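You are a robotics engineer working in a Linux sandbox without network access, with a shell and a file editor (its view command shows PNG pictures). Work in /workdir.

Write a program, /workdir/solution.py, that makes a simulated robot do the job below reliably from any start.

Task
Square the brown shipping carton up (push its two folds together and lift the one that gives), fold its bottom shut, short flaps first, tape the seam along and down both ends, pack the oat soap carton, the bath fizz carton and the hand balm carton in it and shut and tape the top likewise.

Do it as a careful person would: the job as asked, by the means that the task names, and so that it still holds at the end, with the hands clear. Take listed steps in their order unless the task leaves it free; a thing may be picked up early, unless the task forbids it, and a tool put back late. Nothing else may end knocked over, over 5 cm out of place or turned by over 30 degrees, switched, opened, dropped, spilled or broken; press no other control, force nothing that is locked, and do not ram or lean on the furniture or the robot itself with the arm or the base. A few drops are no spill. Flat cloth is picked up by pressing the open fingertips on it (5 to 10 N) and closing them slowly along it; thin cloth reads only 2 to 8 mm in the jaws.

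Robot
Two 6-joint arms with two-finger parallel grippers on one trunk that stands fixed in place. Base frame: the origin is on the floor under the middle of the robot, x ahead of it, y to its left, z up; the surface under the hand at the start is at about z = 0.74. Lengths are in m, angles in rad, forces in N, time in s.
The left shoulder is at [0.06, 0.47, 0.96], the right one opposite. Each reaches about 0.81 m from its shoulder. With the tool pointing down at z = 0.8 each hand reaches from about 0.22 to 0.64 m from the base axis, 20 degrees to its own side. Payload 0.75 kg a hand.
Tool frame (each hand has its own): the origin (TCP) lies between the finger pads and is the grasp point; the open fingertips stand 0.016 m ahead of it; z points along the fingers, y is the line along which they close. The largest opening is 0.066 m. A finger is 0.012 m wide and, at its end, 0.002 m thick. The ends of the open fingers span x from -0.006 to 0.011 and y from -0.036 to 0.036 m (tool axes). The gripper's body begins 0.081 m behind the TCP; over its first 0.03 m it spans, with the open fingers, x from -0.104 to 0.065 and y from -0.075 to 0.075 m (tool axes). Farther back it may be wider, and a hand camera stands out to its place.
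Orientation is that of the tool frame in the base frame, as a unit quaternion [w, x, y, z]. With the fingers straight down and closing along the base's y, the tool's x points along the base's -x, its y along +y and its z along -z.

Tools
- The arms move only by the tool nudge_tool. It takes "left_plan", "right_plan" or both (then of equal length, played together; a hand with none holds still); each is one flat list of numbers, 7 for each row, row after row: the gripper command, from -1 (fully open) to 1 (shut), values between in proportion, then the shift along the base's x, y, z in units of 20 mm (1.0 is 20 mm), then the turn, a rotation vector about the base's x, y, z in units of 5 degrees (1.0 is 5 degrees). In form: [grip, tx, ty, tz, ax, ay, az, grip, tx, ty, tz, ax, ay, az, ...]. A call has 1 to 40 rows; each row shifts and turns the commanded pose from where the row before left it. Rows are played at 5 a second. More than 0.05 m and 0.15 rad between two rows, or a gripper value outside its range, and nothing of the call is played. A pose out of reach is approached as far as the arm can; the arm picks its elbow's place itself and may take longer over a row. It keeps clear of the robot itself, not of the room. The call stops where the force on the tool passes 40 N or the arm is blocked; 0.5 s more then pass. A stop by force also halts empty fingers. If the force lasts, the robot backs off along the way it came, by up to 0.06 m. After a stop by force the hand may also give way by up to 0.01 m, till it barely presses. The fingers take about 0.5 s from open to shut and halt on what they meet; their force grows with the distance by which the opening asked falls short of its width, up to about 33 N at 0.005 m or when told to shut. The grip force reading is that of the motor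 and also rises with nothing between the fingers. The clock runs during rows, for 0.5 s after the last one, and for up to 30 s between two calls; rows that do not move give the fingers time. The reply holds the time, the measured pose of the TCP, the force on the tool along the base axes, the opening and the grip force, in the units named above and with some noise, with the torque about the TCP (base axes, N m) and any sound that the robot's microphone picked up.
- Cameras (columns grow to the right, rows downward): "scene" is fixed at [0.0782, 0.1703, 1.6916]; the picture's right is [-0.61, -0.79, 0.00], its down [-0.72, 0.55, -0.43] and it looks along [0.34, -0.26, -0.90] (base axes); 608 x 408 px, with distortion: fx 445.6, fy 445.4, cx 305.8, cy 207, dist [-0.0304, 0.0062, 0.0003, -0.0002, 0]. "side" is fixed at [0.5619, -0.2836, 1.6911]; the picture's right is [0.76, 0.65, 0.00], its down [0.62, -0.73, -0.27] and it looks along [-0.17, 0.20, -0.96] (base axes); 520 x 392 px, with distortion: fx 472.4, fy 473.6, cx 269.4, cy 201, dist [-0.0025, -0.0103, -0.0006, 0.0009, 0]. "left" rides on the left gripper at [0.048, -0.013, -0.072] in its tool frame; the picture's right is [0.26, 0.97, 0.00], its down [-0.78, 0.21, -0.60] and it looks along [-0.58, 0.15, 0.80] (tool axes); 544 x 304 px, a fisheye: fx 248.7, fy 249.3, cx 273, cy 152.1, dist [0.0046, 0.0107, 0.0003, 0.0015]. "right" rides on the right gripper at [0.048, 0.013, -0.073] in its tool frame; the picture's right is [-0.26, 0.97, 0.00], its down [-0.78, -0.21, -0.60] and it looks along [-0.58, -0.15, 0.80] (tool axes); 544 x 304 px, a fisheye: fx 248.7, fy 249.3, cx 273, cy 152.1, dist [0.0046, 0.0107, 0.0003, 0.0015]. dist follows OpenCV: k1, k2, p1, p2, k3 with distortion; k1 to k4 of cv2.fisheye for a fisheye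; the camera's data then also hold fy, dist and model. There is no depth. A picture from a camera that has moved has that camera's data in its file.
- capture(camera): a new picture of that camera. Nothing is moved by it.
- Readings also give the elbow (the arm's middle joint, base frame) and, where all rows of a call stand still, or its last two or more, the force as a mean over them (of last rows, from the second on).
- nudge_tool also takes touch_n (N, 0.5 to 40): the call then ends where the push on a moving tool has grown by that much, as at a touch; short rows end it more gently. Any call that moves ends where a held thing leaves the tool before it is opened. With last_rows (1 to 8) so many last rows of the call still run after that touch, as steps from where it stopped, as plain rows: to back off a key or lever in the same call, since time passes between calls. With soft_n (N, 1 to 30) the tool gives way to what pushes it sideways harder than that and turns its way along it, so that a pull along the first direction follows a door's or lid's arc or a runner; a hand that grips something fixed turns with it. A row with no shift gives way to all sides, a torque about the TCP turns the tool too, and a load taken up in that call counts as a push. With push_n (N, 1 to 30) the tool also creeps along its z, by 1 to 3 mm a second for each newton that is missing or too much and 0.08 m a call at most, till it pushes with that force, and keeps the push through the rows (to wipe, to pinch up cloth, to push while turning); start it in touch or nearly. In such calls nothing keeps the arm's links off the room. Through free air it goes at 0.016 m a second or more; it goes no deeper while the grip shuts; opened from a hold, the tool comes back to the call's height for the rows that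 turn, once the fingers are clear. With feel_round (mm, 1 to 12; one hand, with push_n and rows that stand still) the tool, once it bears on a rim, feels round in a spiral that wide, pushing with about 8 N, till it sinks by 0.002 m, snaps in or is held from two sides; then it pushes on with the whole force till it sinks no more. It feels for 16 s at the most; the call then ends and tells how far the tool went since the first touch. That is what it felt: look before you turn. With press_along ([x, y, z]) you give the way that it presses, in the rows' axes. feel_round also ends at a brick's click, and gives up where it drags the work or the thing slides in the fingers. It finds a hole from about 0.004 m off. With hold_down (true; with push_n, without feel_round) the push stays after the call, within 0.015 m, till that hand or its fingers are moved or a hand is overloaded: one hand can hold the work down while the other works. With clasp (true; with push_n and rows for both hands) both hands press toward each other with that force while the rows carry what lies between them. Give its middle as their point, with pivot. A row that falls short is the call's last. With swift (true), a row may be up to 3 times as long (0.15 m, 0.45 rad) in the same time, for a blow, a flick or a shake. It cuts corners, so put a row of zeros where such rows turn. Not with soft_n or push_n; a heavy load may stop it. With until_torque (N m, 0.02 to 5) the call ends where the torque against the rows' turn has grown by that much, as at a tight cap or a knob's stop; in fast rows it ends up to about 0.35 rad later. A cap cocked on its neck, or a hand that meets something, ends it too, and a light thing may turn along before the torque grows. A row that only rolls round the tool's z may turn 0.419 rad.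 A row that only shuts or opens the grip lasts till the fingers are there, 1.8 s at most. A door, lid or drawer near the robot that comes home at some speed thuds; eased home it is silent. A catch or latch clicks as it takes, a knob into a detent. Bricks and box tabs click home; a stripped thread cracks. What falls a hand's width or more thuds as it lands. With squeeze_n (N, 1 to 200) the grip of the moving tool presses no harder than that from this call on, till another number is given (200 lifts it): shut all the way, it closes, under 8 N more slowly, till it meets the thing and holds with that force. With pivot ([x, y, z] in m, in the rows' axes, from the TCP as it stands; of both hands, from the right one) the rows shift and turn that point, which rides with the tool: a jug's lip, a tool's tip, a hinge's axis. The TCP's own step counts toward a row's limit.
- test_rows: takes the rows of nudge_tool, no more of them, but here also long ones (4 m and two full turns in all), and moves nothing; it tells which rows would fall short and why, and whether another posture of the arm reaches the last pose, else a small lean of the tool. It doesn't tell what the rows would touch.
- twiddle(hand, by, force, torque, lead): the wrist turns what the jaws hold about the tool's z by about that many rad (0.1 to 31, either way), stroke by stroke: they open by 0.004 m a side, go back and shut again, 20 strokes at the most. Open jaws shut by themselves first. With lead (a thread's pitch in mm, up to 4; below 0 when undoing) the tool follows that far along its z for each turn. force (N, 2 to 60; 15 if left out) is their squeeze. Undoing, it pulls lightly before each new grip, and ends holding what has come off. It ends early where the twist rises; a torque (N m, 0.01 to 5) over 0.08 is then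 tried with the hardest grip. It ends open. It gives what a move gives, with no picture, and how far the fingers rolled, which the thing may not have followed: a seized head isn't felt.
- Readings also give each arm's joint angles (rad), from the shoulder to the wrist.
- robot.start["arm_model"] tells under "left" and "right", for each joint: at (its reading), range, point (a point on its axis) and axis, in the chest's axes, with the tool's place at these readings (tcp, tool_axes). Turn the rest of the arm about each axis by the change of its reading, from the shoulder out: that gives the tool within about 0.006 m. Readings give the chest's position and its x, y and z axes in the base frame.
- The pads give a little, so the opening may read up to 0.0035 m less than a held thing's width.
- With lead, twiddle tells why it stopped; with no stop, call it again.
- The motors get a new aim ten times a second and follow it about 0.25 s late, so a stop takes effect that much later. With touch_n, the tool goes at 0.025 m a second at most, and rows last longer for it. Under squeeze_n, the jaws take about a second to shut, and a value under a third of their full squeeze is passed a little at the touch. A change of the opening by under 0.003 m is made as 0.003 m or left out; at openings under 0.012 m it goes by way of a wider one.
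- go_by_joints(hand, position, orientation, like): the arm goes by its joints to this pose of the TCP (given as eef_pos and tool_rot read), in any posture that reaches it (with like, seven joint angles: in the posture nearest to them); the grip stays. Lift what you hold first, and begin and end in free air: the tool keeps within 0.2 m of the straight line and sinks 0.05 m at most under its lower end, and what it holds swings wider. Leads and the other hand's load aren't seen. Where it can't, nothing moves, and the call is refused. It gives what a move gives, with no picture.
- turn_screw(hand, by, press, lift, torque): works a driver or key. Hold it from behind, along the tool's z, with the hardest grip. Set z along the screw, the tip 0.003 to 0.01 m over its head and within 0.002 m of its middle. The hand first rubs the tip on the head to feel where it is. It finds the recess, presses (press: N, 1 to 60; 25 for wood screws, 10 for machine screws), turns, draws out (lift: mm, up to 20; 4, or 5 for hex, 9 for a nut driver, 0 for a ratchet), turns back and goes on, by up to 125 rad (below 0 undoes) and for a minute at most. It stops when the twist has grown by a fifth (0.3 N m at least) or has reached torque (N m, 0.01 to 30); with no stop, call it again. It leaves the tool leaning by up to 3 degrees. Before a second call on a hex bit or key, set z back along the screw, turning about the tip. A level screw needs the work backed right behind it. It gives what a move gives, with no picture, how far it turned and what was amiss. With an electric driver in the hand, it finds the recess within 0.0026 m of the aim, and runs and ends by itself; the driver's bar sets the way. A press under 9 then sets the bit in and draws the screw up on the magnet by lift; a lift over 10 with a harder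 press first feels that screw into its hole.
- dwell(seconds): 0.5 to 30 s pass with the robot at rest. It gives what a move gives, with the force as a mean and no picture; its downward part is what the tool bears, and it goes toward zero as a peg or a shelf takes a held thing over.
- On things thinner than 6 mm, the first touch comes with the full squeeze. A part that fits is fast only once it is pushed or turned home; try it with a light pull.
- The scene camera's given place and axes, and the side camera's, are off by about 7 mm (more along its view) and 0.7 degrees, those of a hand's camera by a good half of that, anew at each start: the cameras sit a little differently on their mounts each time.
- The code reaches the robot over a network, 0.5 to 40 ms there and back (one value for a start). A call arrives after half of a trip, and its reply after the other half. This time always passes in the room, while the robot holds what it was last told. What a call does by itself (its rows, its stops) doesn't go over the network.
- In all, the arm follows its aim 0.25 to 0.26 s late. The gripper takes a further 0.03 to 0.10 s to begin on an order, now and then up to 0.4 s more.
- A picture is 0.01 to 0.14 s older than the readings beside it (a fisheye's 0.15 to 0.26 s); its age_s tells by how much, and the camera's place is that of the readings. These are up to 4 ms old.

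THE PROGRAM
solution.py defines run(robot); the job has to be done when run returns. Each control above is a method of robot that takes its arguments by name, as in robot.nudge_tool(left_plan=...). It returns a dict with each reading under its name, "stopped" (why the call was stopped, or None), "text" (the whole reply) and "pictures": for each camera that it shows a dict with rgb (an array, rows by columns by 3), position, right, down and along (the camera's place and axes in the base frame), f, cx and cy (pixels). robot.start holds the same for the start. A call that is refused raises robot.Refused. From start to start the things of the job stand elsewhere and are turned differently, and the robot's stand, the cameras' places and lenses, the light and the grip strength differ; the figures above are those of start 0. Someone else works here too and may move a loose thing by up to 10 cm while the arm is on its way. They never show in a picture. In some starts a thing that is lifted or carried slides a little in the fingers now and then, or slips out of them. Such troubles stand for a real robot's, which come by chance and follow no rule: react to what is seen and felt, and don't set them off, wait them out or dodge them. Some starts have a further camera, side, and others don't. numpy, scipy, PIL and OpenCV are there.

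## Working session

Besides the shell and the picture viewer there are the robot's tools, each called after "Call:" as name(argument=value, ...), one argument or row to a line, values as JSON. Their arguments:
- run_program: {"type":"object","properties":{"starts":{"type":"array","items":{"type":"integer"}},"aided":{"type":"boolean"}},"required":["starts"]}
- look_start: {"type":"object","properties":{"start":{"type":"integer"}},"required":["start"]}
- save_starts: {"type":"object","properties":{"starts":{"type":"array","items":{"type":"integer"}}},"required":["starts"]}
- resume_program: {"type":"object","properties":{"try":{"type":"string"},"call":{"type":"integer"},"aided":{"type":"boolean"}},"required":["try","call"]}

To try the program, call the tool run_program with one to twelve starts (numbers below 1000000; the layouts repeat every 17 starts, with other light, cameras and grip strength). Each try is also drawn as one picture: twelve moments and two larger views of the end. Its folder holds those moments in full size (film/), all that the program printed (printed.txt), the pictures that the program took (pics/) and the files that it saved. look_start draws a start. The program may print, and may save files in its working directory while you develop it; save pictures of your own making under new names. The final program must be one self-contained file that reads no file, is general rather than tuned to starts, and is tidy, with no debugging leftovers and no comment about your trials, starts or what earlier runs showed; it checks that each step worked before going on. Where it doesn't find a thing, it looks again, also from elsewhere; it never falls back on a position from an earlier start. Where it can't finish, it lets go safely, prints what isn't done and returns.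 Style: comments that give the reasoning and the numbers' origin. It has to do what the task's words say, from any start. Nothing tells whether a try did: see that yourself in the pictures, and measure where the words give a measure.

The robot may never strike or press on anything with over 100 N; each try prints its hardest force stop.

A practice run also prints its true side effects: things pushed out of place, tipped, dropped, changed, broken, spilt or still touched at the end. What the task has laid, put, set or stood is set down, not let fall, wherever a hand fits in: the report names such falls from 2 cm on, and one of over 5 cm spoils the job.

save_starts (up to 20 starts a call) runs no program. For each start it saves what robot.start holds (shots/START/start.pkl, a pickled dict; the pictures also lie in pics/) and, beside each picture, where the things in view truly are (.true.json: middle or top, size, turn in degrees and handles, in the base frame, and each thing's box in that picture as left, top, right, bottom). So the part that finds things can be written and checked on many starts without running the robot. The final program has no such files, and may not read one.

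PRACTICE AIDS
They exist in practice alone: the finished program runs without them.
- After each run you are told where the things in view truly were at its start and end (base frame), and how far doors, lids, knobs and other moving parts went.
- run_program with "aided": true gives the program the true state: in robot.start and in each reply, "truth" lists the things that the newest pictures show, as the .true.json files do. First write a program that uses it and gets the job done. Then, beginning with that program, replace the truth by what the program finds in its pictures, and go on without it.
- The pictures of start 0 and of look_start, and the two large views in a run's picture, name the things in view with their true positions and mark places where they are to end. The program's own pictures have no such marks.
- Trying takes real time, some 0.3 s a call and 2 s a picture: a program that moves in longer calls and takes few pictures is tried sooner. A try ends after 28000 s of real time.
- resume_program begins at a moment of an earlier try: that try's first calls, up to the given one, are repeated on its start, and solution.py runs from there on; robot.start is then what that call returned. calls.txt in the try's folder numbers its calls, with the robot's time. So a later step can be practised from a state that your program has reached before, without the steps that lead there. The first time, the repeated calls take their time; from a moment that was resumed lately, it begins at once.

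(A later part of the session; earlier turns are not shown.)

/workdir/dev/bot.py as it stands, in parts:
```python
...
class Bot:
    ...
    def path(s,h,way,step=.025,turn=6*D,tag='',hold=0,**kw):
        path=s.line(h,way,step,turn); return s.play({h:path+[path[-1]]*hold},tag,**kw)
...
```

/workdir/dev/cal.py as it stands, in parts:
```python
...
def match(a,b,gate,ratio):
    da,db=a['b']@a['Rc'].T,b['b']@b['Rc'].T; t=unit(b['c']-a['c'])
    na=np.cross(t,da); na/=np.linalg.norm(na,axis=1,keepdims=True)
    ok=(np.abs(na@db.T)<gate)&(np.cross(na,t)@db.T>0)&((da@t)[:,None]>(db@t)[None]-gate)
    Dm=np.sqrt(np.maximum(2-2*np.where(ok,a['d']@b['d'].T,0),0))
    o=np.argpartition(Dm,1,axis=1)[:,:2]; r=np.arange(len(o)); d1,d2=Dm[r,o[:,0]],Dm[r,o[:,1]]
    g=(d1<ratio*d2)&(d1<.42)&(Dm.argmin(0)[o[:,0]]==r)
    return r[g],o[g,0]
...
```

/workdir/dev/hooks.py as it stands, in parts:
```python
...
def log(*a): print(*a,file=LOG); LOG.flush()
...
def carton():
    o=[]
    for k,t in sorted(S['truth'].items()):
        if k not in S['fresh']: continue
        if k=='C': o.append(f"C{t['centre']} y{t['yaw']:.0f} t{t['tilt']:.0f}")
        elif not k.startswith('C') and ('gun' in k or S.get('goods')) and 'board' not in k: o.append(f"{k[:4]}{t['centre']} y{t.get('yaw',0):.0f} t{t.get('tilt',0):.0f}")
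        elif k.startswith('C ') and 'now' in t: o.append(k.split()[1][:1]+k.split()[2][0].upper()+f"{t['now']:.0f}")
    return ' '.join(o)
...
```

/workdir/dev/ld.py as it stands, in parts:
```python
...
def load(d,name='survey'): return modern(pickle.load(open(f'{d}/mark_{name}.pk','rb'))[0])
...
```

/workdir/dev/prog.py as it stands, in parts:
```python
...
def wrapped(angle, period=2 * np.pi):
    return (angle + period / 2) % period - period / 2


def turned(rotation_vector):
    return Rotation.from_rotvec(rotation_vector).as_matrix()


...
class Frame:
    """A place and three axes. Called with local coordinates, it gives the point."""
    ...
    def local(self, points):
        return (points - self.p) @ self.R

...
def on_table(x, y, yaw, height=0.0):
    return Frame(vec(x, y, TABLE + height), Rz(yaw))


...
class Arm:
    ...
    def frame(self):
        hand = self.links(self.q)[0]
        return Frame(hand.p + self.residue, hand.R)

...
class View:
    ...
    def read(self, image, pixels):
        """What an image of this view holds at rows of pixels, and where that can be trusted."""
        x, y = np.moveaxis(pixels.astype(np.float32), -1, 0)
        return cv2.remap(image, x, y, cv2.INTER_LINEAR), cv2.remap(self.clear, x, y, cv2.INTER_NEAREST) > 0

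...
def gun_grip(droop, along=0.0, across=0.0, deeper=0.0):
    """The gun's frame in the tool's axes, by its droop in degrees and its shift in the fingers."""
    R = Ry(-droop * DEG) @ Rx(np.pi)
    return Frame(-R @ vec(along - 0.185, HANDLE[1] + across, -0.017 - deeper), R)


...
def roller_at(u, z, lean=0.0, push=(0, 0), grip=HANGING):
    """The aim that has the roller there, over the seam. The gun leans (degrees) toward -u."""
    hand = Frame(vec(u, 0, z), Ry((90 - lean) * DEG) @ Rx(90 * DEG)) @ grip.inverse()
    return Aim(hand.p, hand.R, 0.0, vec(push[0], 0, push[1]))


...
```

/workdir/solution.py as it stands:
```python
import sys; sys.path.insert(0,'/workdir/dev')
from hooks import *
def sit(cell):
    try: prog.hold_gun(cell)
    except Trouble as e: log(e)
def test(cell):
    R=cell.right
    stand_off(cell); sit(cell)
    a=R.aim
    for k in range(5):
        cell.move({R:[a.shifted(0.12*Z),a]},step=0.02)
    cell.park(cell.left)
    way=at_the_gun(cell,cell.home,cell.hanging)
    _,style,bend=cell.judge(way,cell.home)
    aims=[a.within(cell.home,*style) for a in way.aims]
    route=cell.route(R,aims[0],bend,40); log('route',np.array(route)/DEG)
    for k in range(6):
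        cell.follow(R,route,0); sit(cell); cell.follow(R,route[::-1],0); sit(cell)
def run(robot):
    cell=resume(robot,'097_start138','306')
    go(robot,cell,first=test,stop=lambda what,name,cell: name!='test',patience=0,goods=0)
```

View /workdir/v/m.png

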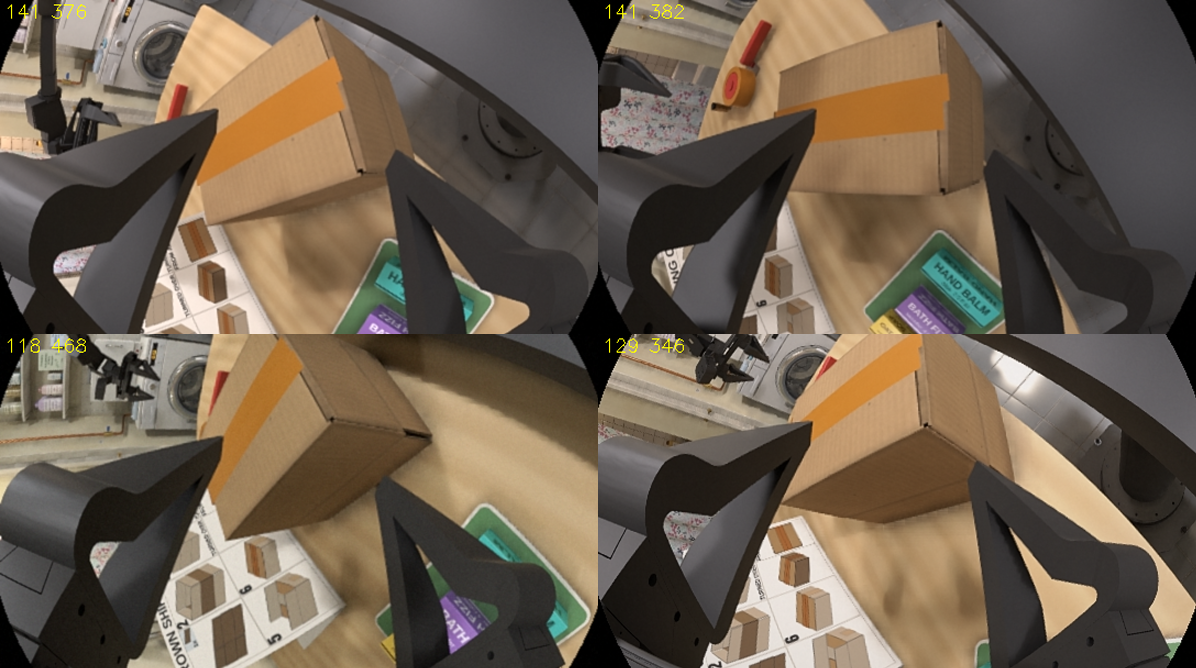

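```bash
cd /workdir/dev && cat > far3.py <<'EOF'
import re,glob,sys,numpy as np
sys.path.insert(0,'/workdir/dev')
exec(open('/workdir/dev/ld.py').read())
pat=re.compile(r'#(\d+) nu (\S+) t\d+ (?:l\[.*\| )?([lr])\[(.*?)\] e\[(.*?)\]\[(.*?)\] F\[(.*?)\] w(\d+)(.*)')
for d in sum((rundirs(r) for r in sys.argv[1:]),[]):
    L=open(d+'/log.txt').read().split('\n')
    for i,l in enumerate(L):
        if l!='DID run_tape': continue
        j=max(k for k in range(i) if L[k]=='DID fetch_gun'); n=int(L[j+1].split()[1]); c=load(d,n); M=c.carton.mouth
        g=[x for x in L[j:i] if x.startswith('   grip')][-1]; h=np.array(g.split('[')[1][:-1].split(),float); 
        R=[pat.match(x) for x in L[j:i]]; R=[r for r in R if r]
        ls=[k for k,r in enumerate(R) if r[3]=='l']; a=ls[-2]
        res=next((x for x in L[i:] if 'does not cover' in x or x.startswith('STEP') and 'close' not in x.split()[-3:][0] or 'Trouble' in x),'')
        res='MISS' if 'cover' in res else 'trbl' if 'Trouble' in res else 'ok'
        G=gun_grip(h[0],*h[1:]/1e3); s=''
        for r in R[a-4:a]+R[a+1:a+6]:
            if r[3]!='r': continue
            lean=LEANING; aim=roller_at(0,0,lean,grip=G); tip=np.array(r[4].split(),float); e=np.array(r[6].split(),float)*DEG
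            p=M.local(tip+turned(e)@M.R@aim.R@G.p)*1e3
            s+=f" {p[0]:4.0f},{p[1]:2.0f},{p[2]:3.0f}{'r' if 'rip' in r[9] else ' '}|"
        print(d[-3:],f'{n:4d}',c.carton.posture[0],f'{res:4s}',s)
EOF
python3 far3.py 097 092
```

```text
130  359 b ok     -85, 4, 14 |  -86, 5, 14 | -101, 4, 13r| -126, 6, 12 | -127, 6, -4 | -117, 5, -5r| -118, 6, -3 | -118, 2,-42r| -101, 4,-31 |
130  864 u ok     -83, 4, 13 | -101, 2, 11r| -103, 3, 11 | -129, 4, 10 | -129, 6, -3 | -119, 2, -8r| -120, 5, -4 | -119, 1,-44r| -103,-1,-35 |
131  285 b ok     -85, 0,  5r| -104, 1,  2r| -121, 5,  3r| -132, 3, -4 | -129, 4,-11 | -115, 1,-13r| -114, 2,-12 | -114, 3,-52r|  -98, 2,-39 |
131  856 u ok     -88,-1,  5 |  -88, 3,  4 | -103, 1,  1 | -129, 4, -4r| -127, 2,-10 | -114,-2,-16r| -116, 2,-11 | -115, 1,-50r|  -96,-2,-40 |
132  287 b ok     -86, 3, 11 | -102, 1,  7 | -105, 1,  7r| -131, 1,  3 | -129, 3, -9 | -119, 2,-12r| -118, 0, -6 | -118,-2,-46 | -101,-1,-35 |
132  797 u ok     -88, 2,  6 | -103, 1,  5 | -106, 1,  5r| -131, 4,  3 | -128, 4, -6 | -120, 0,-15r| -120, 2, -8 | -118, 1,-48 | -102, 1,-39 |
133  306 b ok     -85, 3, 13 |  -86, 5, 11 | -102, 3, 10r| -127, 4,  8 | -125, 4, -5 | -115, 4,-10r| -114, 4, -7 | -114, 2,-46 |  -97, 2,-35 |
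133  789 u ok     -85, 5,  9 | -101, 1,  7r| -104, 2,  8 | -132, 3,  4 | -126, 4, -8 | -118, 3,-13r| -116, 3, -5 | -117, 1,-48r| -101, 0,-39 |
134  452 b trbl   -87, 0, 10 |  -87, 0,  8 | -104, 1,  7r| -127, 2,  6 | -125, 4, -4 | -111, 3,-12r| -112, 4,-10 | -110, 2,-46r|  -93, 0,-34 |
135  286 b trbl   -85, 1, 15 |  -86, 2, 15 | -102, 2, 13r| -127, 3, 14 | -127, 4, -0r| -115, 3, -5r| -115, 2, -0 | -116, 2,-40r|  -98, 1,-30 |
135  889 u ok     -83, 0, 13 |  -99,-1, 11r| -107,-3, 10 | -132, 3, 10 | -125, 3, -2 | -113, 1, -7r| -114, 3, -6 | -113,-0,-44 |  -96,-2,-33 |
136  363 b trbl   -85, 2, 12 |  -86, 4, 12 | -102, 1, 10r| -126, 3,  8 | -128, 5, -6 | -115, 4,-10r| -116, 5, -6 | -115, 2,-45 |  -99, 1,-34 |
136  852 u trbl   -86, 1,  9 | -100, 1,  7r| -106, 2,  7 | -133, 6,  3 | -129, 4, -6 | -120, 2,-12r| -118, 3, -5 | -119, 1,-46r| -103, 0,-39 |
137  315 b ok     -83, 0,  9 | -101, 2,  6 | -107,-0,  4r| -130, 3,  3 | -129, 3, -6 | -115, 0,-12r| -116, 2,-10 | -115,-0,-47 |  -99, 1,-37 |
137  925 u ok     -85,-1,  9 | -101,-1,  5 | -104, 0,  5r| -131, 4,  0 | -128, 2, -8 | -115, 1,-14r| -116, 2,-12 | -115,-1,-50r|  -96, 0,-37 |
138  261 b trbl   -88, 2,  6 |  -85, 4,  7 | -103,-0,  4 | -128, 3,  1r| -125, 5, -7 | -112, 6,-13r| -113, 3,-11 | -114, 1,-52 |  -94, 2,-37 |
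138  991 u trbl   -86, 3,  6 | -102,-1,  2 | -106,-2,  2r| -131, 4, -3 | -126, 2, -7 | -115, 0,-13r| -115, 1,-10 | -114, 1,-50r|  -97,-2,-40 |
139  289 b ok     -89, 1, 13 |  -88, 3, 14 | -104, 1, 10r| -128, 4, 14 | -128, 3, -5 | -113, 4, -7r| -112, 4, -1 | -111, 2,-42 |  -93, 1,-31 |
139  977 u ok     -84, 8, 10 |  -99, 4, 10r| -103, 5,  9 | -129, 6,  6 | -126, 7, -9 | -114, 4,-11r| -115, 4, -6 | -115, 4,-45 |  -99, 4,-37 |
140  255 b ok     -83, 1, 13 | -100, 1, 11r| -105,-0, 11 | -128, 3, 10 | -129, 3, -4 | -117, 4, -9r| -117, 3, -4 | -118, 0,-44 | -101, 3,-33 |
140  784 u ok     -84, 4, 13 | -100, 1, 11r| -103, 1, 11 | -131, 5, 11 | -127, 3, -4 | -114, 2, -8r| -114, 3, -4 | -114,-0,-42r|  -97,-2,-35r|
141  287 b MISS   -85, 1,  9 |  -99, 0,  7 | -104, 3,  5r| -129, 3,  0 | -128, 5, -7 | -113, 3,-10 | -113, 3, -9 | -112, 4,-48 |  -95, 2,-35 |
141  717 b ok     -86, 1,  6 | -103,-1,  4 | -106,-1,  4r| -131, 1,  1 | -129, 2, -9 | -115,-0,-12r| -115,-0, -9 | -115,-0,-48r|  -99,-1,-38 |
141 1230 u ok     -84, 3,  6 | -100, 2,  4 | -105,-0,  2r| -130, 6, -3 | -128, 8, -9 | -112, 5,-16r| -112, 5,-16 | -110, 4,-51 |  -93, 1,-41 |
118  395 b MISS   -83,-0, 13 | -100, 2, 11r| -107, 1,  9 | -132, 3,  7 | -128, 4, -4 | -110, 1, -6 | -109, 3, -6 | -107, 1,-42 |  -90, 2,-32 |
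118  909 b ok     -85, 5, 14 | -100, 2, 11r| -107, 2, 11 | -131, 4, 10 | -129, 4, -2 | -113, 4, -6r| -112, 4, -5 | -112, 2,-43 |  -96, 2,-32 |
119  258 b ok     -83, 1, 12 | -100, 2, 10r| -105, 1,  8 | -128, 2,  9 | -126, 2, -2 | -114, 6, -8r| -113, 3, -4 | -113, 3,-44r|  -96, 3,-35 |
119  926 u ok     -84, 3,  9 | -100, 3,  7r| -104, 3,  7 | -130, 3,  4 | -126, 6, -8 | -118, 1,-12r| -119, 2, -9 | -117, 3,-47r| -102,-0,-39r|
121  265 b trbl   -83, 5, 11 |  -99, 4,  8 | -106, 3,  9r| -130, 3,  7 | -127, 5, -4 | -117, 5, -9r| -117, 3, -7 | -117, 3,-45 |  -99, 5,-35 |
121 1028 u ok     -83, 3,  9 |  -99, 2,  8 | -104, 3,  8r| -131, 5,  6 | -128, 3, -5 | -116, 3,-11r| -115, 3, -9 | -113, 2,-46r|  -98, 1,-36 |
123  260 b ok     -85,-1, 17 |  -85,-1, 16 | -103, 1, 15r| -127, 5, 13 | -124, 4, -2 | -112, 3, -5r| -113, 1, -2 | -113, 1,-42r|  -95, 1,-29 |
123  764 u ok     -86, 6, 12 | -101, 6, 11r| -104, 6, 11 | -132, 7,  9 | -126, 4, -7 | -115, 5,-11r| -114, 7, -7 | -113, 5,-45r|  -96,-0,-34r|
124  283 b ok     -84, 1, 14 |  -84, 1, 13 | -102, 1, 11r| -126, 1, 10 | -129, 3, -6 | -116, 2, -7r| -116, 1, -4 | -117, 1,-45 |  -99,-0,-32 |
124  854 u ok     -88, 2, 10 |  -88, 5,  9 | -104, 3,  8r| -131, 5,  6 | -127, 5, -6 | -119, 3,-11r| -119, 2, -6 | -120, 2,-48r| -102, 1,-37 |
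127  243 b ok     -84, 3, 12 | -101, 2,  9r| -106, 2,  9 | -131, 4,  9 | -129, 4, -4 | -119, 3,-10r| -119, 1, -5 | -119, 1,-45 | -102, 0,-36 |
127  723 u ok     -82, 4, 12 |  -98, 3,  8 | -106, 2,  8r| -132, 4,  6 | -130, 4, -9 | -121, 3,-13r| -121, 2, -6 | -120, 0,-45r| -104, 1,-38 |
129  282 b MISS   -85, 2, 11 |  -85, 1, 10 | -102, 1,  8 | -127, 4,  4r| -126, 3, -7 | -114, 3,-10 | -114, 1, -7 | -114,-0,-45 |  -97, 1,-35 |
129  564 b ok     -87, 7,  9 | -102, 6,  6r| -107, 6,  7 | -132, 7,  2 | -129, 6, -9 | -114, 6,-10r| -114, 6,-10 | -113, 8,-46r|  -97, 6,-36 |
129 1046 u ok     -86, 4,  8 | -101, 2,  7r| -104, 2,  7 | -130, 3,  4 | -126, 5, -6 | -115, 1,-12r| -116, 3,-10 | -116, 1,-48r|  -98,-1,-38 |
```

```bash
cd /workdir/dev && cat > far4.py <<'EOF'
exec(open('/workdir/dev/far3.py').read().split('for d in sum')[0])
tp=re.compile(r'C\[(.*?)\] y(-?\d+) t(\d+).* lW(\d+)')
for d in sum((rundirs(r) for r in sys.argv[1:]),[]):
    L=open(d+'/log.txt').read().split('\n')
    for i,l in enumerate(L):
        if l!='DID run_tape': continue
        j=max(k for k in range(i) if L[k]=='DID fetch_gun'); n=int(L[j+1].split()[1]); c=load(d,n); M=c.carton.mouth
        R=[pat.match(x) for x in L[j:i]]; R=[r for r in R if r]
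        ls=[k for k,r in enumerate(R) if r[3]=='l']; a=ls[-2]
        res=next((x for x in L[i:] if 'does not cover' in x or x.startswith('STEP') and 'close' not in x.split()[-3:][0] or 'Trouble' in x),'')
        res='MISS' if 'cover' in res else 'trbl' if 'Trouble' in res else 'ok'
        s=''
        for r in R[a+1:a+5]:
            F=np.array(r[7].split(),float)@M.R; s+=f" {F[0]:2.0f},{F[1]:2.0f} w{r[8]}{'r' if 'rip' in r[9] else ' '}|"
        def T(lines):
            m=next(m for m in map(tp.search,lines) if m); F=on_table(*np.array(m[1].split(', '),float)[:2],float(m[2])*DEG)@Frame((.077 if c.carton.posture=='bottom up' else -.077)*Y,np.eye(3))
            return f"{f(c.carton.frame.local(F.p)[:2]*1e3):8s} y{wrapped(F.yaw-M.yaw,np.pi)/DEG:2.0f} W{m[4]}"
        g=[x for x in L[j:i] if x.startswith('   grip')][-1]
        print(d[-3:],f'{n:4d}',c.carton.posture[0],f'{res:4s}',s,T(L[:j][::-1]),'>',T(L[i:]),g[8:])
EOF
python3 far4.py 097 092 | sort -k4,4 -k3,3 | cut -c1-150
```

```text
118  395 b MISS   0, 0 w22 | -6, 3 w23 | -7, 2 w23 | -3,-1 w23 | [-3 -3]  y-2 W91 > [-4 -1]  y-1 W91 [46.7 1.2 0.8 3.4]
129  282 b MISS  -2,-1 w22 | -7, 3 w23 | -1,-2 w23 | -3, 2 w23 | [-1 6]   y-1 W88 > [-0 9]   y-1 W88 [49.2 2.4 1.5 -1.1]
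141  287 b MISS   0, 0 w22 | -6, 2 w23 | -3,-1 w23 | -4, 1 w23 | [-3 4]   y 1 W88 > [-3 7]   y 1 W88 [47.1 2.8 1.4 1.9]
118  909 b ok     0, 0 w22 | -4, 1 w22r| -4, 0 w22 | -4, 0 w22 | [-1 -5]  y-1 W91 > [0 -4]   y-1 W91 [47.0 0.3 0.9 3.3]
119  258 b ok     0, 0 w22 | -6, 2 w22r| -1,-3 w22 | -5, 2 w22r| [-3 -4]  y-1 W87 > [-4 -3]  y-1 W88 [49.4 3.2 0.5 -3.8]
123  260 b ok     0, 0 w22 | -7, 3 w23r| -3,-2 w23 | -4,-1 w23r| [3 0]    y-0 W90 > [4 4]    y-0 W90 [49.3 4.8 1.7 0.7]
124  283 b ok    -1, 0 w22 | -9, 1 w23r| -2,-3 w23 | -4, 1 w23 | [-2 5]   y 1 W88 > [-3 7]   y 1 W88 [46.8 2.1 2.5 2.7]
127  243 b ok     0, 0 w22 | -9, 3 w22r| -1,-3 w22 | -3, 1 w22 | [-4 -5]  y-1 W88 > [-4 -4]  y-1 W88 [50.6 5.2 1.4 -4.0]
129  564 b ok    -1,-1 w22 | -8, 2 w22r| -4, 1 w22 | -6, 1 w22r| [5 4]    y-0 W88 > [5 6]    y-0 W88 [48.7 4.1 1.6 -0.7]
130  359 b ok    -1, 0 w22 | -8, 2 w23r| -0,-1 w23 | -4,-0 w23r| [1 0]    y-0 W90 > [1 0]    y-0 W90 [48.8 5.6 0.3 2.3]
131  285 b ok     1, 1 w22 | -6, 2 w24r| -3,-2 w24 | -4,-1 w24r| [-3 -1]  y-1 W88 > [-5 -1]  y-1 W88 [50.6 2.7 1.7 -2.6]
132  287 b ok     2,-3 w22 | -8, 2 w22r| -1,-2 w22 | -3, 1 w22 | [-4 6]   y 1 W88 > [-5 6]   y 1 W88 [51.8 5.1 0.6 -2.3]
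133  306 b ok    -1, 1 w22 | -9, 3 w23r| -1,-3 w23 | -4,-0 w23 | [-1 1]   y 0 W89 > [-1 4]   y 0 W89 [48.2 -0.3 1.6 0.8]
137  315 b ok    -1,-1 w22 | -7, 2 w23r| -2,-3 w23 | -4,-0 w23 | [-9 -6]  y-0 W90 > [-9 -6]  y-0 W90 [51.6 3.1 2.5 -5.1]
139  289 b ok    -1, 1 w22 | -8, 2 w23r|  1,-2 w23 | -3, 0 w23 | [-5 1]   y-0 W88 > [-4 4]   y-0 W87 [48.5 -6.7 1.2 1.9]
140  255 b ok    -1,-1 w22 | -6, 2 w23r| -1,-3 w23 | -5, 0 w23 | [1 1]    y-0 W92 > [1 4]    y-0 W92 [47.9 4.0 2.0 1.8]
141  717 b ok     0, 0 w22 | -9, 3 w23r| -0,-1 w23 | -4, 1 w23r| [-7 4]   y 1 W88 > [-6 6]   y 1 W88 [52.5 6.0 1.6 -5.8]
119  926 u ok     0, 0 w22 | -8, 2 w22r| -0,-3 w22 | -4, 0 w22r| [-2 -5]  y-0 W88 > [-4 -4]  y-0 W88 [50.1 -0.1 0.5 -3.4]
121 1028 u ok    -1, 1 w22 | -6, 1 w23r| -3,-2 w23 | -7,-0 w23r| [-7 -7]  y-0 W87 > [-7 -7]  y-0 W88 [49.0 2.5 1.3 -0.2]
123  764 u ok     1,-1 w22 | -6, 3 w23r| -3,-1 w23 | -4,-2 w23r| [3 -0]   y 0 W90 > [3 -0]   y 0 W90 [47.3 1.8 1.8 2.3]
124  854 u ok     0, 0 w22 | -9, 2 w22r| -1,-2 w22 | -5, 0 w22r| [-3 6]   y 1 W88 > [-3 6]   y 1 W88 [46.4 2.6 2.3 3.0]
127  723 u ok     0, 0 w22 | -9, 3 w22r| -0,-3 w22 | -5,-0 w22r| [-4 -6]  y-0 W88 > [-5 -6]  y-0 W88 [49.7 2.7 1.5 -1.6]
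129 1046 u ok     0, 0 w22 | -8, 3 w23r| -0,-1 w23 | -5, 0 w23r| [-2 4]   y-0 W88 > [-2 4]   y-0 W88 [49.0 1.7 1.4 -2.0]
130  864 u ok    -1,-1 w22 | -9, 4 w22r| -0,-3 w22 | -5, 0 w22r| [1 0]    y-0 W90 > [1 0]    y-0 W90 [46.9 5.8 1.6 -0.0]
131  856 u ok    -1, 0 w22 | -8, 2 w23r| -1,-2 w23 | -4,-1 w23r| [-3 -3]  y-0 W88 > [-3 -3]  y-0 W88 [54.1 3.4 1.6 -8.7]
132  797 u ok    -2,-0 w22 | -7, 2 w22r| -0,-3 w22 | -4, 0 w22 | [-7 5]   y 1 W88 > [-7 6]   y 1 W88 [50.1 1.6 1.5 -1.4]
133  789 u ok    -0,-1 w22 | -8, 2 w22r| -1,-2 w22 | -4,-2 w22r| [-3 1]   y-0 W89 > [-3 1]   y-0 W89 [47.0 2.1 1.5 2.6]
135  889 u ok    -1, 1 w22 | -8, 3 w23r| -2,-1 w23 | -4,-0 w23 | [-5 -5]  y-0 W90 > [-5 -5]  y-0 W90 [49.2 -11.3 1.9 0.9]
137  925 u ok    -1, 2 w22 | -8, 3 w23r| -4,-2 w23 | -5,-1 w23r| [-7 -7]  y-0 W90 > [-7 -7]  y-0 W90 [48.7 2.6 2.4 1.0]
139  977 u ok     2,-1 w22 | -8, 2 w23r| -0,-1 w23 | -4,-0 w23 | [-5 1]   y 1 W88 > [-5 1]   y 1 W88 [48.5 1.1 1.2 0.7]
140  784 u ok     1,-1 w22 | -8, 3 w23r| -2,-1 w23 | -5,-1 w23r| [6 1]    y 0 W91 > [6 1]    y 0 W92 [47.9 3.9 2.1 1.7]
141 1230 u ok     0, 0 w22 | -6, 3 w23r| -5, 2 w23 | -4, 1 w23 | [-5 4]   y 0 W88 > [-5 4]   y 0 W88 [45.8 2.1 1.4 4.1]
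121  265 b trbl  -1, 0 w22 | -9, 2 w22r| -1,-2 w22 | -5, 0 w22 | [-5 -6]  y-0 W87 > [-4 -3]  y-0 W87 [50.4 4.9 1.3 -0.7]
134  452 b trbl  -0,-1 w22 | -9, 3 w24r| -1, 0 w24 | -6, 1 w24r| [-2 2]   y 1 W88 > [-2 6]   y 1 W88 [48.7 -5.3 1.4 -2.4]
135  286 b trbl  -2,-0 w22r| -8, 2 w23r| -1,-2 w23 | -4, 0 w23r| [-6 -5]  y-0 W90 > [-6 -2]  y-0 W90 [51.0 4.6 1.9 -2.8]
136  363 b trbl  -1,-1 w22 | -10, 2 w23r| -0,-4 w23 | -4,-0 w23 | [-6 -2]  y 1 W88 > [-6 -2]  y 1 W88 [48.9 4.0 1.0 -1.0]
138  261 b trbl  -1, 0 w22 | -6, 2 w24r| -2,-1 w24 | -4, 0 w24 | [-6 -6]  y-1 W88 > [-25 17] y 3 W88 [50.2 1.7 1.6 -2.6]
136  852 u trbl  -1, 0 w22 | -8, 1 w22r| -0,-1 w23 | -3, 0 w23r| [-6 -2]  y-0 W88 > [-6 -2]  y-0 W88 [47.9 5.1 0.9 2.7]
138  991 u trbl  -1, 1 w22 | -7, 1 w23r| -1,-3 w23 | -5, 0 w23r| [-7 -6]  y-0 W88 > [-7 -6]  y-0 W88 [50.1 2.1 1.7 -3.1]
```

```bash
cd /workdir && ls && ls src dev | head -150 && wc -l src/* && cat build.py
```

```text
build.py
dev
fm
lg
mont.py
pics
runs
sf
shots
solution.py
src
st
start0
t0.py
t1.py
v
vv
dev:
__pycache__
a.py
b.py
bot.py
c.py
cal.py
cal8.npy
calT8.npy
chk.py
col.py
drv.py
dry.py
ed.py
edge.py
far.py
far2.py
far3.py
far4.py
fitm.py
fitm2.py
g2.py
gun.py
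guneval.py
gv.py
hooks.py
kin.py
lay.py
lay2.py
layouts.pk
ld.py
opt1.py
pk.py
post.py
prog.py
proto.py
rt.py
s1.py
sfm.py
sh.py
sim.py
sites.py
solution_091.py
stick.py
stub_full.py
su.py
sv.py
tapes.py
tapes2.py
tc.py
tcal.py
tg.py
tp.py
tq.py
tq2.py
tq3.py
tq4.py
tv.py
vis.py

src:
05_head.py
10_geometry.py
20_arm.py
30_camera.py
40_vision.py
50_things.py
55_cell.py
60_moving.py
62_squaring.py
64_flaps.py
66_taping.py
67_rescue.py
68_packing.py
80_job.py
    10 src/05_head.py
   142 src/10_geometry.py
   466 src/20_arm.py
   170 src/30_camera.py
   182 src/40_vision.py
   242 src/50_things.py
   227 src/55_cell.py
   134 src/60_moving.py
   147 src/62_squaring.py
   120 src/64_flaps.py
   251 src/66_taping.py
   131 src/67_rescue.py
   218 src/68_packing.py
   101 src/80_job.py
  2541 total
#!/usr/bin/env python3
"""build.py final -> solution.py = src/*.py ; build.py -> only dev/prog.py"""
import glob,sys
parts=[open(f).read().strip('\n') for f in sorted(glob.glob('/workdir/src/*.py'))]
s=parts[0]+'\n\n'+'\n\n\n'.join(parts[1:])+'\n'
open('/workdir/dev/prog.py','w').write(s)
if sys.argv[1:]==['final']: open('/workdir/solution.py','w').write(s)
```

```bash
cd /workdir && cat src/66_taping*
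```

```text
# ======================================================================================
# The tape gun. Gripped at the front of its handle, it swings down between the pads until
# the handle meets the hand's bracket. So it stands upright under a slanting hand.
# ======================================================================================

def gun_grip(droop, along=0.0, across=0.0, deeper=0.0):
    """The gun's frame in the tool's axes, by its droop in degrees and its shift in the fingers."""
    R = Ry(-droop * DEG) @ Rx(np.pi)
    return Frame(-R @ vec(along - 0.185, HANDLE[1] + across, -0.017 - deeper), R)


FLAT, DROOP = 3, 49  # degrees: as the gun is picked up, and at the stop
HANGING = gun_grip(DROOP)
GUN_POINTS = np.vstack([*(block.skin() for block in gun_blocks(BASE)[1:]), ROLL_RIMS[:, 0]])


def drawing_in(arm, tip):
    """From far out, the shoulder cannot lift the gun straight up. This step brings it within 0.34 m."""
    back = (arm.shoulder - tip) * (1, 1, 0)
    return unit(back) * np.clip(length(back) - 0.34, 0, 0.16)


def at_the_gun(cell, site, hanging=(DROOP,)):
    """The way in the lying gun's frame, from above down to the grip. On the last part of it the
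    gun's nose rests on the table and the gun turns in the fingers."""
    def aim(tilt, droop, up=0.0):
        hand = Frame(up * Z, Ry(tilt * DEG)) @ gun_grip(droop, *hanging[1:]).inverse()
        return Aim(hand.p, hand.R)

    turning = [aim(tilt, FLAT + (hanging[0] - FLAT) * (tilt / 28) ** 1.5, 0.0001 * tilt) for tilt in (28, 21, 14, 7, 0)]
    inward = drawing_in(cell.right, site(*turning[-1].tip)) @ site.R
    return Way(cell.right, [aim(28, hanging[0], 0.06).shifted(inward), *turning], (0, 6, -6, 12, -12), touches=("tape gun",))


def spot_gun(cell):
    near, views = cell.things["tape gun"][0].frame.p, []
    target = near
    for reach in 0.21, 0.3, 0.4, 0.5:
        for _ in range(2):
            views += cell.look(cell.right, target, 0.2 + 0.4 * reach, views)
        gun = find_gun(views, near, reach, GUN_RESTS)
        if gun:
            return cell.note_gun(on_table(*gun.p[:2], gun.yaw, GUN_HEIGHT) if gun.R[2, 2] > 0.5 else gun)
        red = patches(painted(views, "red"), near, reach + 0.1, TABLE + 0.045)
        target = red[0].mean(0) if red else near
    raise Trouble("cannot find the tape gun")


def take_gun(cell, grip, put_back):
    """Shut the fingers on the handle. Half the full squeeze lets the gun's own weight turn it into `grip`."""
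    right = cell.right
    cell.trim(right)
    cell.grip(right, 0, squeeze_n=16)
    if not 0.015 < right.gap < 0.028:
        raise Trouble("the fingers missed the tape gun's handle")
    del cell.things["tape gun"]
    right.cargo, right.held, right.put_back = "tape gun", grip.world(GUN_POINTS), put_back


def hold_gun(cell):
    """See how the gun sits in the hand, and from now on aim with its roller."""
    right, view = cell.right, View(cell, cell.right)
    shape, images = np.vstack([GUN_SHAPE, ROLL_RIMS]), tones([view])
    # First as it usually settles; then as if it had slid along the pads or partly out of them.
    guesses = [(48 + 450 * out, along, 0.002, 0.002 - out) for out in (0, 0.007, 0.013) for along in (0.003, -0.006, 0.012)]
    numbers, found, _ = max((fit(lambda *n: (view.hand @ gun_grip(*n)).world(shape), guess, (2, 0.005, 0.001, 0.004), images, (12, 8, 5, 3))
                             for guess in guesses), key=lambda result: result[1])
    cell.hanging = numbers if found > 0.33 else guesses[0]
    grip = gun_grip(*cell.hanging)
    right.contact, right.load, right.held = grip.p, (grip(*GUN_MIDDLE), GUN_WEIGHT), grip.world(GUN_POINTS)
    if found <= 0.33 or abs(numbers[0] - DROOP) > 10 or length(numbers[1:]) > 0.018:
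        raise Trouble("the tape gun does not sit well in the hand")
    return grip


def fetch_gun(cell):
    right = cell.right
    spot_gun(cell)
    way = at_the_gun(cell, cell.gun)
    grasp = way.aims[-1].but(gap=0.05)
    stance = Stance(cell, cell.gun, replace(way, aims=[grasp.shifted(0.09 * Z), *way.aims[::-1]]))
    still_there(View(cell, right), cell.gun, GUN_SHAPE, "tape gun")
    stance.move({right: grasp.shifted(0.04 * Z)}, rest=2)
    cell.trim(right)
    stance.move({right: grasp}, step=0.005, rest=2, touch_n=A_TOUCH)
    take_gun(cell, HANGING, partial(return_gun, cell))
    cell.home, cell.hanging = cell.home or cell.gun, (DROOP,)
    stance.move({right: way.aims[::-1]}, step=0.008, rest=5)
    cell.grip(right, 0, squeeze_n=200)
    hold_gun(cell)


def leave_gun(cell, site):
    """Let go of the gun, which is some 10 mm over the table. It may have slid in the fingers,
    so the way down ends at the touch."""
    right = cell.right
    with suppress(Trouble):
        cell.move({right: right.aim.shifted(-0.014 * Z)}, step=0.0015, touch_n=A_TOUCH)
    right.forget_held()
    cell.note_gun(site)
    cell.grip(right, 0.05)
    cell.move({right: right.aim.shifted(0.09 * Z)}, step=0.012)
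    spot_gun(cell)


def return_gun(cell):
    """Lay the gun down where it belongs, and see that it lies there."""
    right, way = cell.right, at_the_gun(cell, cell.home, cell.hanging)
    _, style, bend = cell.judge(way, cell.home)
    aims = [aim.within(cell.home, *style) for aim in way.aims]
    cell.travel({cell.left: parked(cell.left), right: (aims[0], bend)})
    cell.trim(right, tries=1)
    cell.move({right: aims[1:3]}, step=0.008, rest=0)
    right.contact, right.load = np.zeros(3), NO_LOAD
    cell.move({right: [*aims[3:-1], aims[-1].shifted(0.01 * Z)]}, step=0.006, rest=2)
    leave_gun(cell, cell.home)
    # Half of the 5 cm and 30 degrees that count as out of place, since the gun is used twice.
    if length(cell.gun(*GUN_MIDDLE) - cell.home(*GUN_MIDDLE)) < 0.024 and abs(wrapped(cell.gun.yaw - cell.home.yaw)) < 14 * DEG:
        cell.home = None


def tidy_gun(cell):
    fetch_gun(cell)
    return_gun(cell)


def roller_at(u, z, lean=0.0, push=(0, 0), grip=HANGING):
    """The aim that has the roller there, over the seam. The gun leans (degrees) toward -u."""
    hand = Frame(vec(u, 0, z), Ry((90 - lean) * DEG) @ Rx(90 * DEG)) @ grip.inverse()
    return Aim(hand.p, hand.R, 0.0, vec(push[0], 0, push[1]))


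# On the far wall the gun leans so far that the roll clears the carton's edge, and the blade
# the tape. They meet at a lean of about 48 degrees, or 54 if the gun gives in the fingers.
LEANING = 60


def taping(cell):
    stages = ((0.17, -0.03, 0), (0.145, -0.05, 0), (0.126, 0.016, 0), (0, 0.016, 0), (-0.1, 0.016, 0), (-0.1, 0.016, 25),
              (-0.1, 0.016, LEANING), (-0.13, -0.05, LEANING), (-0.145, -0.055, 40), (-0.145, 0.03, 30))
    return Way(cell.right, [roller_at(*stage) for stage in stages], touches=("carton", "tape gun"),
               held=HANGING.world(GUN_POINTS), load=(HANGING(*GUN_MIDDLE), GUN_WEIGHT))


def stand_off(cell):
    """Have the gun upright beside the carton. Between lying and upright the hand makes half a
    turn, and the heavy gun is swung best over open table, low down and near the shoulder."""
    right, first = cell.right, taping(cell).aims[0].within(cell.carton.mouth)
    heading = -10 * DEG  # from the shoulder; any nearer to the carton, the gun's nose would graze it
    R = Rz(heading - np.arctan2(*(first.tip - right.shoulder)[1::-1])) @ first.R
    tip = right.shoulder + 0.37 * Rz(heading) @ X - R @ right.load[0]
    way = Way(right, [Aim(vec(*tip[:2], TABLE + 0.06 - (right.held @ R[2]).min()), R)], touches=(), held=right.held, load=right.load)
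    if cell.judge(way, BASE)[0] > 0.5:
        Stance(cell, BASE, way)


def run_tape(cell):
    """Roll the tape up one end wall, along the seam and down the other end wall, and cut it.

    It sticks only where the roller has pressed it with some 5 N; more than that from the side
    pries the jaws open. The left hand weighs the carton down against this force.
    """
    left, right = cell.arms
    stance = Stance(cell, cell.carton.mouth, taping(cell))
    stance.styles[left] = 0, 0
    grip, wall, top = hold_gun(cell), END + ROLLER, CARD / 2 + ROLLER
    pressed = wall - 0.011  # where the roller reads when it presses, as the gun gives in the fingers
    # Under load the gun can only swing away from its stop, toward -v. More than 15 mm beside
    # the seam the tape tears off, so each further strip is aimed a little differently.
    aside = (0.004, 0.011, 0.004, 0.016, -0.003)[cell.strips[cell.carton.posture] % 5] * Y
    cell.strips[cell.carton.posture] += 1

    def lead(arm, aims, onward=(), bearing=None, step=0.005):
        # A lag is made up for in the `onward` directions alone: tape does not wind back, and a
        # slack loop gets under the blade. Until it is cut, the tape ties the gun to the carton.
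        # So the stroke goes on after a hitch, and the pictures tell afterwards how it came out.
        try:
            stance.move({arm: aims}, step=step, turn=(2.5 if arm is right else 5) * DEG, rest=2)
            for direction in onward:
                if arm.miss[:3] @ stance.site.R @ direction > 0.003:
                    cell.trim(arm, tries=1, only=stance.site.R @ direction)
            if bearing is not None:
                cell.bear(arm, stance.site.R @ bearing, tries=2 if bearing is Z else 1)
        except Trouble as trouble:
            if right.held is None:
                raise
            print(f"While taping: {trouble}")
            return False
        return True

    def roll_to(*stages, **options):
        return lead(right, [roller_at(*stage, grip=grip).shifted(aside) for stage in stages], **options)

    stance.move({right: roller_at(wall + 0.02, -0.052, grip=grip).shifted(aside), left: ASTRIDE.but(push=-20 * Z)}, step=0.005, rest=2)
    cell.trim(right)
    cell.sounds, unloaded = "", right.bias
    roll_to((wall, -0.052), (pressed, -0.048, 0, (-4.8, 0)), bearing=X)
    roll_to((pressed, -0.04, 0, (-4.8, 2)), (pressed, -0.003, 0, (-4.5, 2)), onward=[Z])
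    # A roller that presses on a corner jumps off it to either side, so corners are taken lightly.
    # If it still slips back down the wall, it comes down farther in.
    for inset in 0.02, 0.035, 0.05:
        roll_to((wall, top + 0.004, 0, (-2, 2)), onward=[Z])
        right.bias = np.r_[unloaded[:2], right.bias[2:]]  # what the wall took must not carry it too far in
        roll_to((END - inset, top + 0.004, 0, (-1, 0)), onward=[-X, X])
        lead(left, ASTRIDE.but(push=-13 * Z))
        if roll_to((END - inset, top, 0, (-1, -8)), bearing=Z):
            break
    roll_to((0.045, top, 0, (-2, -8)), onward=[-X], bearing=Z)
    if "rip" not in cell.sounds:
        raise Trouble("the tape was not heard to unwind")

    # These 60 mm of tape keep the flaps down, so the left hand can let the gun pass. It has to be
    # back before the roller nears the far end, where the tape's pull would tip the carton.
    lead(left, [ASTRIDE, ASTRIDE.shifted(0.04 * Z)], step=0.01)
    left.bias = np.zeros(6)
    lead(left, ASIDE, step=0.015)
    roll_to((-0.047, top, 0, (-2, -8)), onward=[-X], bearing=Z)
    lead(left, [PINNING.shifted(0.01 * Z), PINNING, PINNING.but(push=-12 * Z)], bearing=Z, step=0.008)
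    roll_to((-0.086, top, 0, (-2, -8)), *((-0.088, top, lean, (0, -7)) for lean in np.linspace(10, LEANING, 6)), bearing=Z)
    roll_to((0.009 - END, top, LEANING, (-1, -7)), onward=[-X])
    z = np.clip(stance.site.local(right.frame(*grip.p))[2], -0.02, top - 0.003)  # lower if it has jumped off
    roll_to((-wall - 0.002, z, LEANING, (-1, 0)), onward=[-X])
    lead(left, PINNING.but(push=-20 * Z))
    z = min(z, -0.002)
    roll_to((-wall - 0.002, z, LEANING, (0, -1)), onward=[-Z])
    roll_to((-pressed, z, LEANING, (4.3, -1)), bearing=X, step=0.002)
    roll_to((-pressed, -0.041, LEANING, (4.3, -2)), onward=[-Z])

    # Raising the handle brings the blade down on the taut tape. Any lower on the wall, the
    # roll would meet the carton's edge first; in case it still does, the second try is higher.
    cell.sounds = ""
    for z, lean in itertools.product((-0.043, -0.031), range(53, 28, -3)):
        roll_to((-pressed, z, lean, (3.5, -2)))
        if "snap" in cell.sounds:
            break
    roll_to((-wall, z, lean), (-0.145, -0.055, min(lean, 43)), (-0.145, 0.06, 30), step=0.012)
    lead(left, [PINNING, PINNING.shifted(0.05 * Z)], step=0.01)
    if "snap" not in cell.sounds:
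        raise Trouble("the tape was not heard to be cut")


def tape_holds(cell):
    """Whether stuck tape covers the seam and goes down both end walls."""
    mouth, views = cell.carton.mouth, []
    for cone in 0.35, 0.6, 0.6:  # glare can bleach it from one side
        for arm in cell.arms:
            views += cell.look(arm, mouth(arm.side * 0.07, 0, 0), 0.25, views, mouth.R @ vec(arm.side, 0, 1.1), cone)
        if tape_seen(views, mouth).all():
            return True
    print("The tape does not cover the seam and both ends.")
    return False
```

```bash
cd /workdir && ./build.py final && python3 -c "import ast,sys; ast.parse(open('solution.py').read()); print('ok')" && wc solution.py && grep -n -i -E "trial|start [0-9]|run [0-9]|earlier run|debug|truth|/workdir|open\(" solution.py | head -20; cp solution.py dev/solution_101.py; cat src/80_job.py
```

```text
ok
  2566  16830 129938 solution.py
1623:def prise_open(cell, stance):
1666:        prise_open(cell, stance)
# ======================================================================================
# The job
# ======================================================================================

def close(cell):
    """Fold and tape the upper end; or, if its flaps stay down by themselves, inspect the tape."""
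    if cell.carton.flaps.min() > LEVEL and tape_holds(cell):
        return cell.sealed.append(cell.carton.posture)
    bring(cell, closing_needs(cell))
    if cell.carton.flaps[:2].min() < LEVEL and cell.carton.flaps[2:].max() < 15 * DEG:
        tuck(cell)
    fold(cell)
    fetch_gun(cell)
    stand_off(cell)
    run_tape(cell)
    stand_off(cell)
    return_gun(cell)
    locate(cell, cell.carton.but(taped=True))


def steps_left(cell):
    """What is still to do, judged by what was last seen: pairs of a description and a step."""
    carton = cell.carton
    early = carton is None or carton.posture in ("flat", "lying")
    steps = (("finding the things", take_stock, carton is None),
             ("getting the fallen tape gun back", rescue_gun, gun_astray(cell)),
             ("squaring the carton up", square, early and (not carton or carton.posture == "flat" or abs(carton.skew) > 8 * DEG)),
             ("standing it on its top", roll, early),
             ("closing its bottom", close, "bottom up" not in cell.sealed),
             ("turning it over", roll, early or carton.posture != "upright"),
             *((f"packing the {name}", partial(pack, name=name), name not in cell.packed) for name in GOODS),
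             ("closing its top", close, "upright" not in cell.sealed),
             ("putting the tape gun back", tidy_gun, cell.home is not None))
    return [(what, step) for what, step, due in steps if due]


def back_off(cell):
    """Take all force off, draw both hands back and up, and put back what they hold."""
    ways = {}
    for arm in cell.arms:
        arm.bias = np.zeros(6)
        pinching = arm.held is None and arm.gap > arm.aim.gap + 0.003
        here = Aim(arm.tip, arm.frame.R, min(WIDEST, arm.gap + 0.015) if pinching else arm.aim.gap)
        out = np.zeros(3)
        if cell.carton:
            # A hand at a wall's outside leaves it sideways first; any other goes straight up.
            point = cell.carton.frame.local(arm.frame(*arm.contact))
            out = cell.carton.frame.R @ (np.sign(point) * (np.abs(point) > (HALF_LENGTH - 0.004, HALF_WIDTH - 0.004, np.inf)))
        ways[arm] = [here, here.shifted(0.02 * out + 0.005 * Z),
                     here.shifted(0.02 * out + np.clip(TABLE + 0.24 - arm.frame(*arm.contact)[2], 0.005, 0.2) * Z)]
    cell.move(ways, step=0.01)
    for arm in cell.arms:
        if arm.put_back:
            arm.put_back()


def possible_states(cell):
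    """What the carton may look like after a step that went wrong."""
    carton, frame, skew = cell.carton, cell.carton.frame, cell.carton.skew
    if carton.posture in ("flat", "lying"):
        return [carton, Carton(frame), Carton(frame, "bottom up", skew=skew),
                *(Carton(frame, "lying", skew=angle * DEG) for angle in (5, 20, 35, 50, 65))]
    if cell.sealed and carton.posture != "upright":
        return shut_postures(frame)
    flaps = (0, 0, 0, 0), (60, 60, 0, 0), (90, 90, 0, 0), (90, 90, 25, 25), (90, 90, 53, 53)  # let go, long flaps rise to 53
    states = [carton, *(Carton(frame, carton.posture, DEG * vec(*angles), skew) for angles in flaps)]
    return states + shut_states(cell) if cell.strips[carton.posture] else states


def recover(cell):
    back_off(cell)
    if cell.carton:
        locate(cell, *possible_states(cell))
    if cell.home:
        spot_gun(cell)


def attempt(what, step, cell):
    """Whether a step went through. A fit to pictures that show too little ends in a ValueError."""
    try:
        step(cell)
    except (Trouble, ValueError) as trouble:
        print(f"Trouble while {what}: {trouble}")
        return False
    return True


def run(robot):
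    cell, rounds, in_order = Cell(robot), Counter(), True
    # After trouble, the next round goes to finding out how things stand.
    while steps_left(cell) and max(rounds.values(), default=0) < 14:
        what, step = steps_left(cell)[0]
        rounds[what] += 1
        in_order = attempt(what, step if in_order else recover, cell)
    for _ in range(3):
        in_order = in_order or attempt("letting go", back_off, cell)
        in_order = in_order and attempt("clearing the hands", lambda cell: cell.park(*cell.arms), cell)
        if in_order:
            break
    undone = [what for what, _ in steps_left(cell)]
    print("Not done: " + "; ".join(undone) if undone else "The carton is packed and taped shut.")
```

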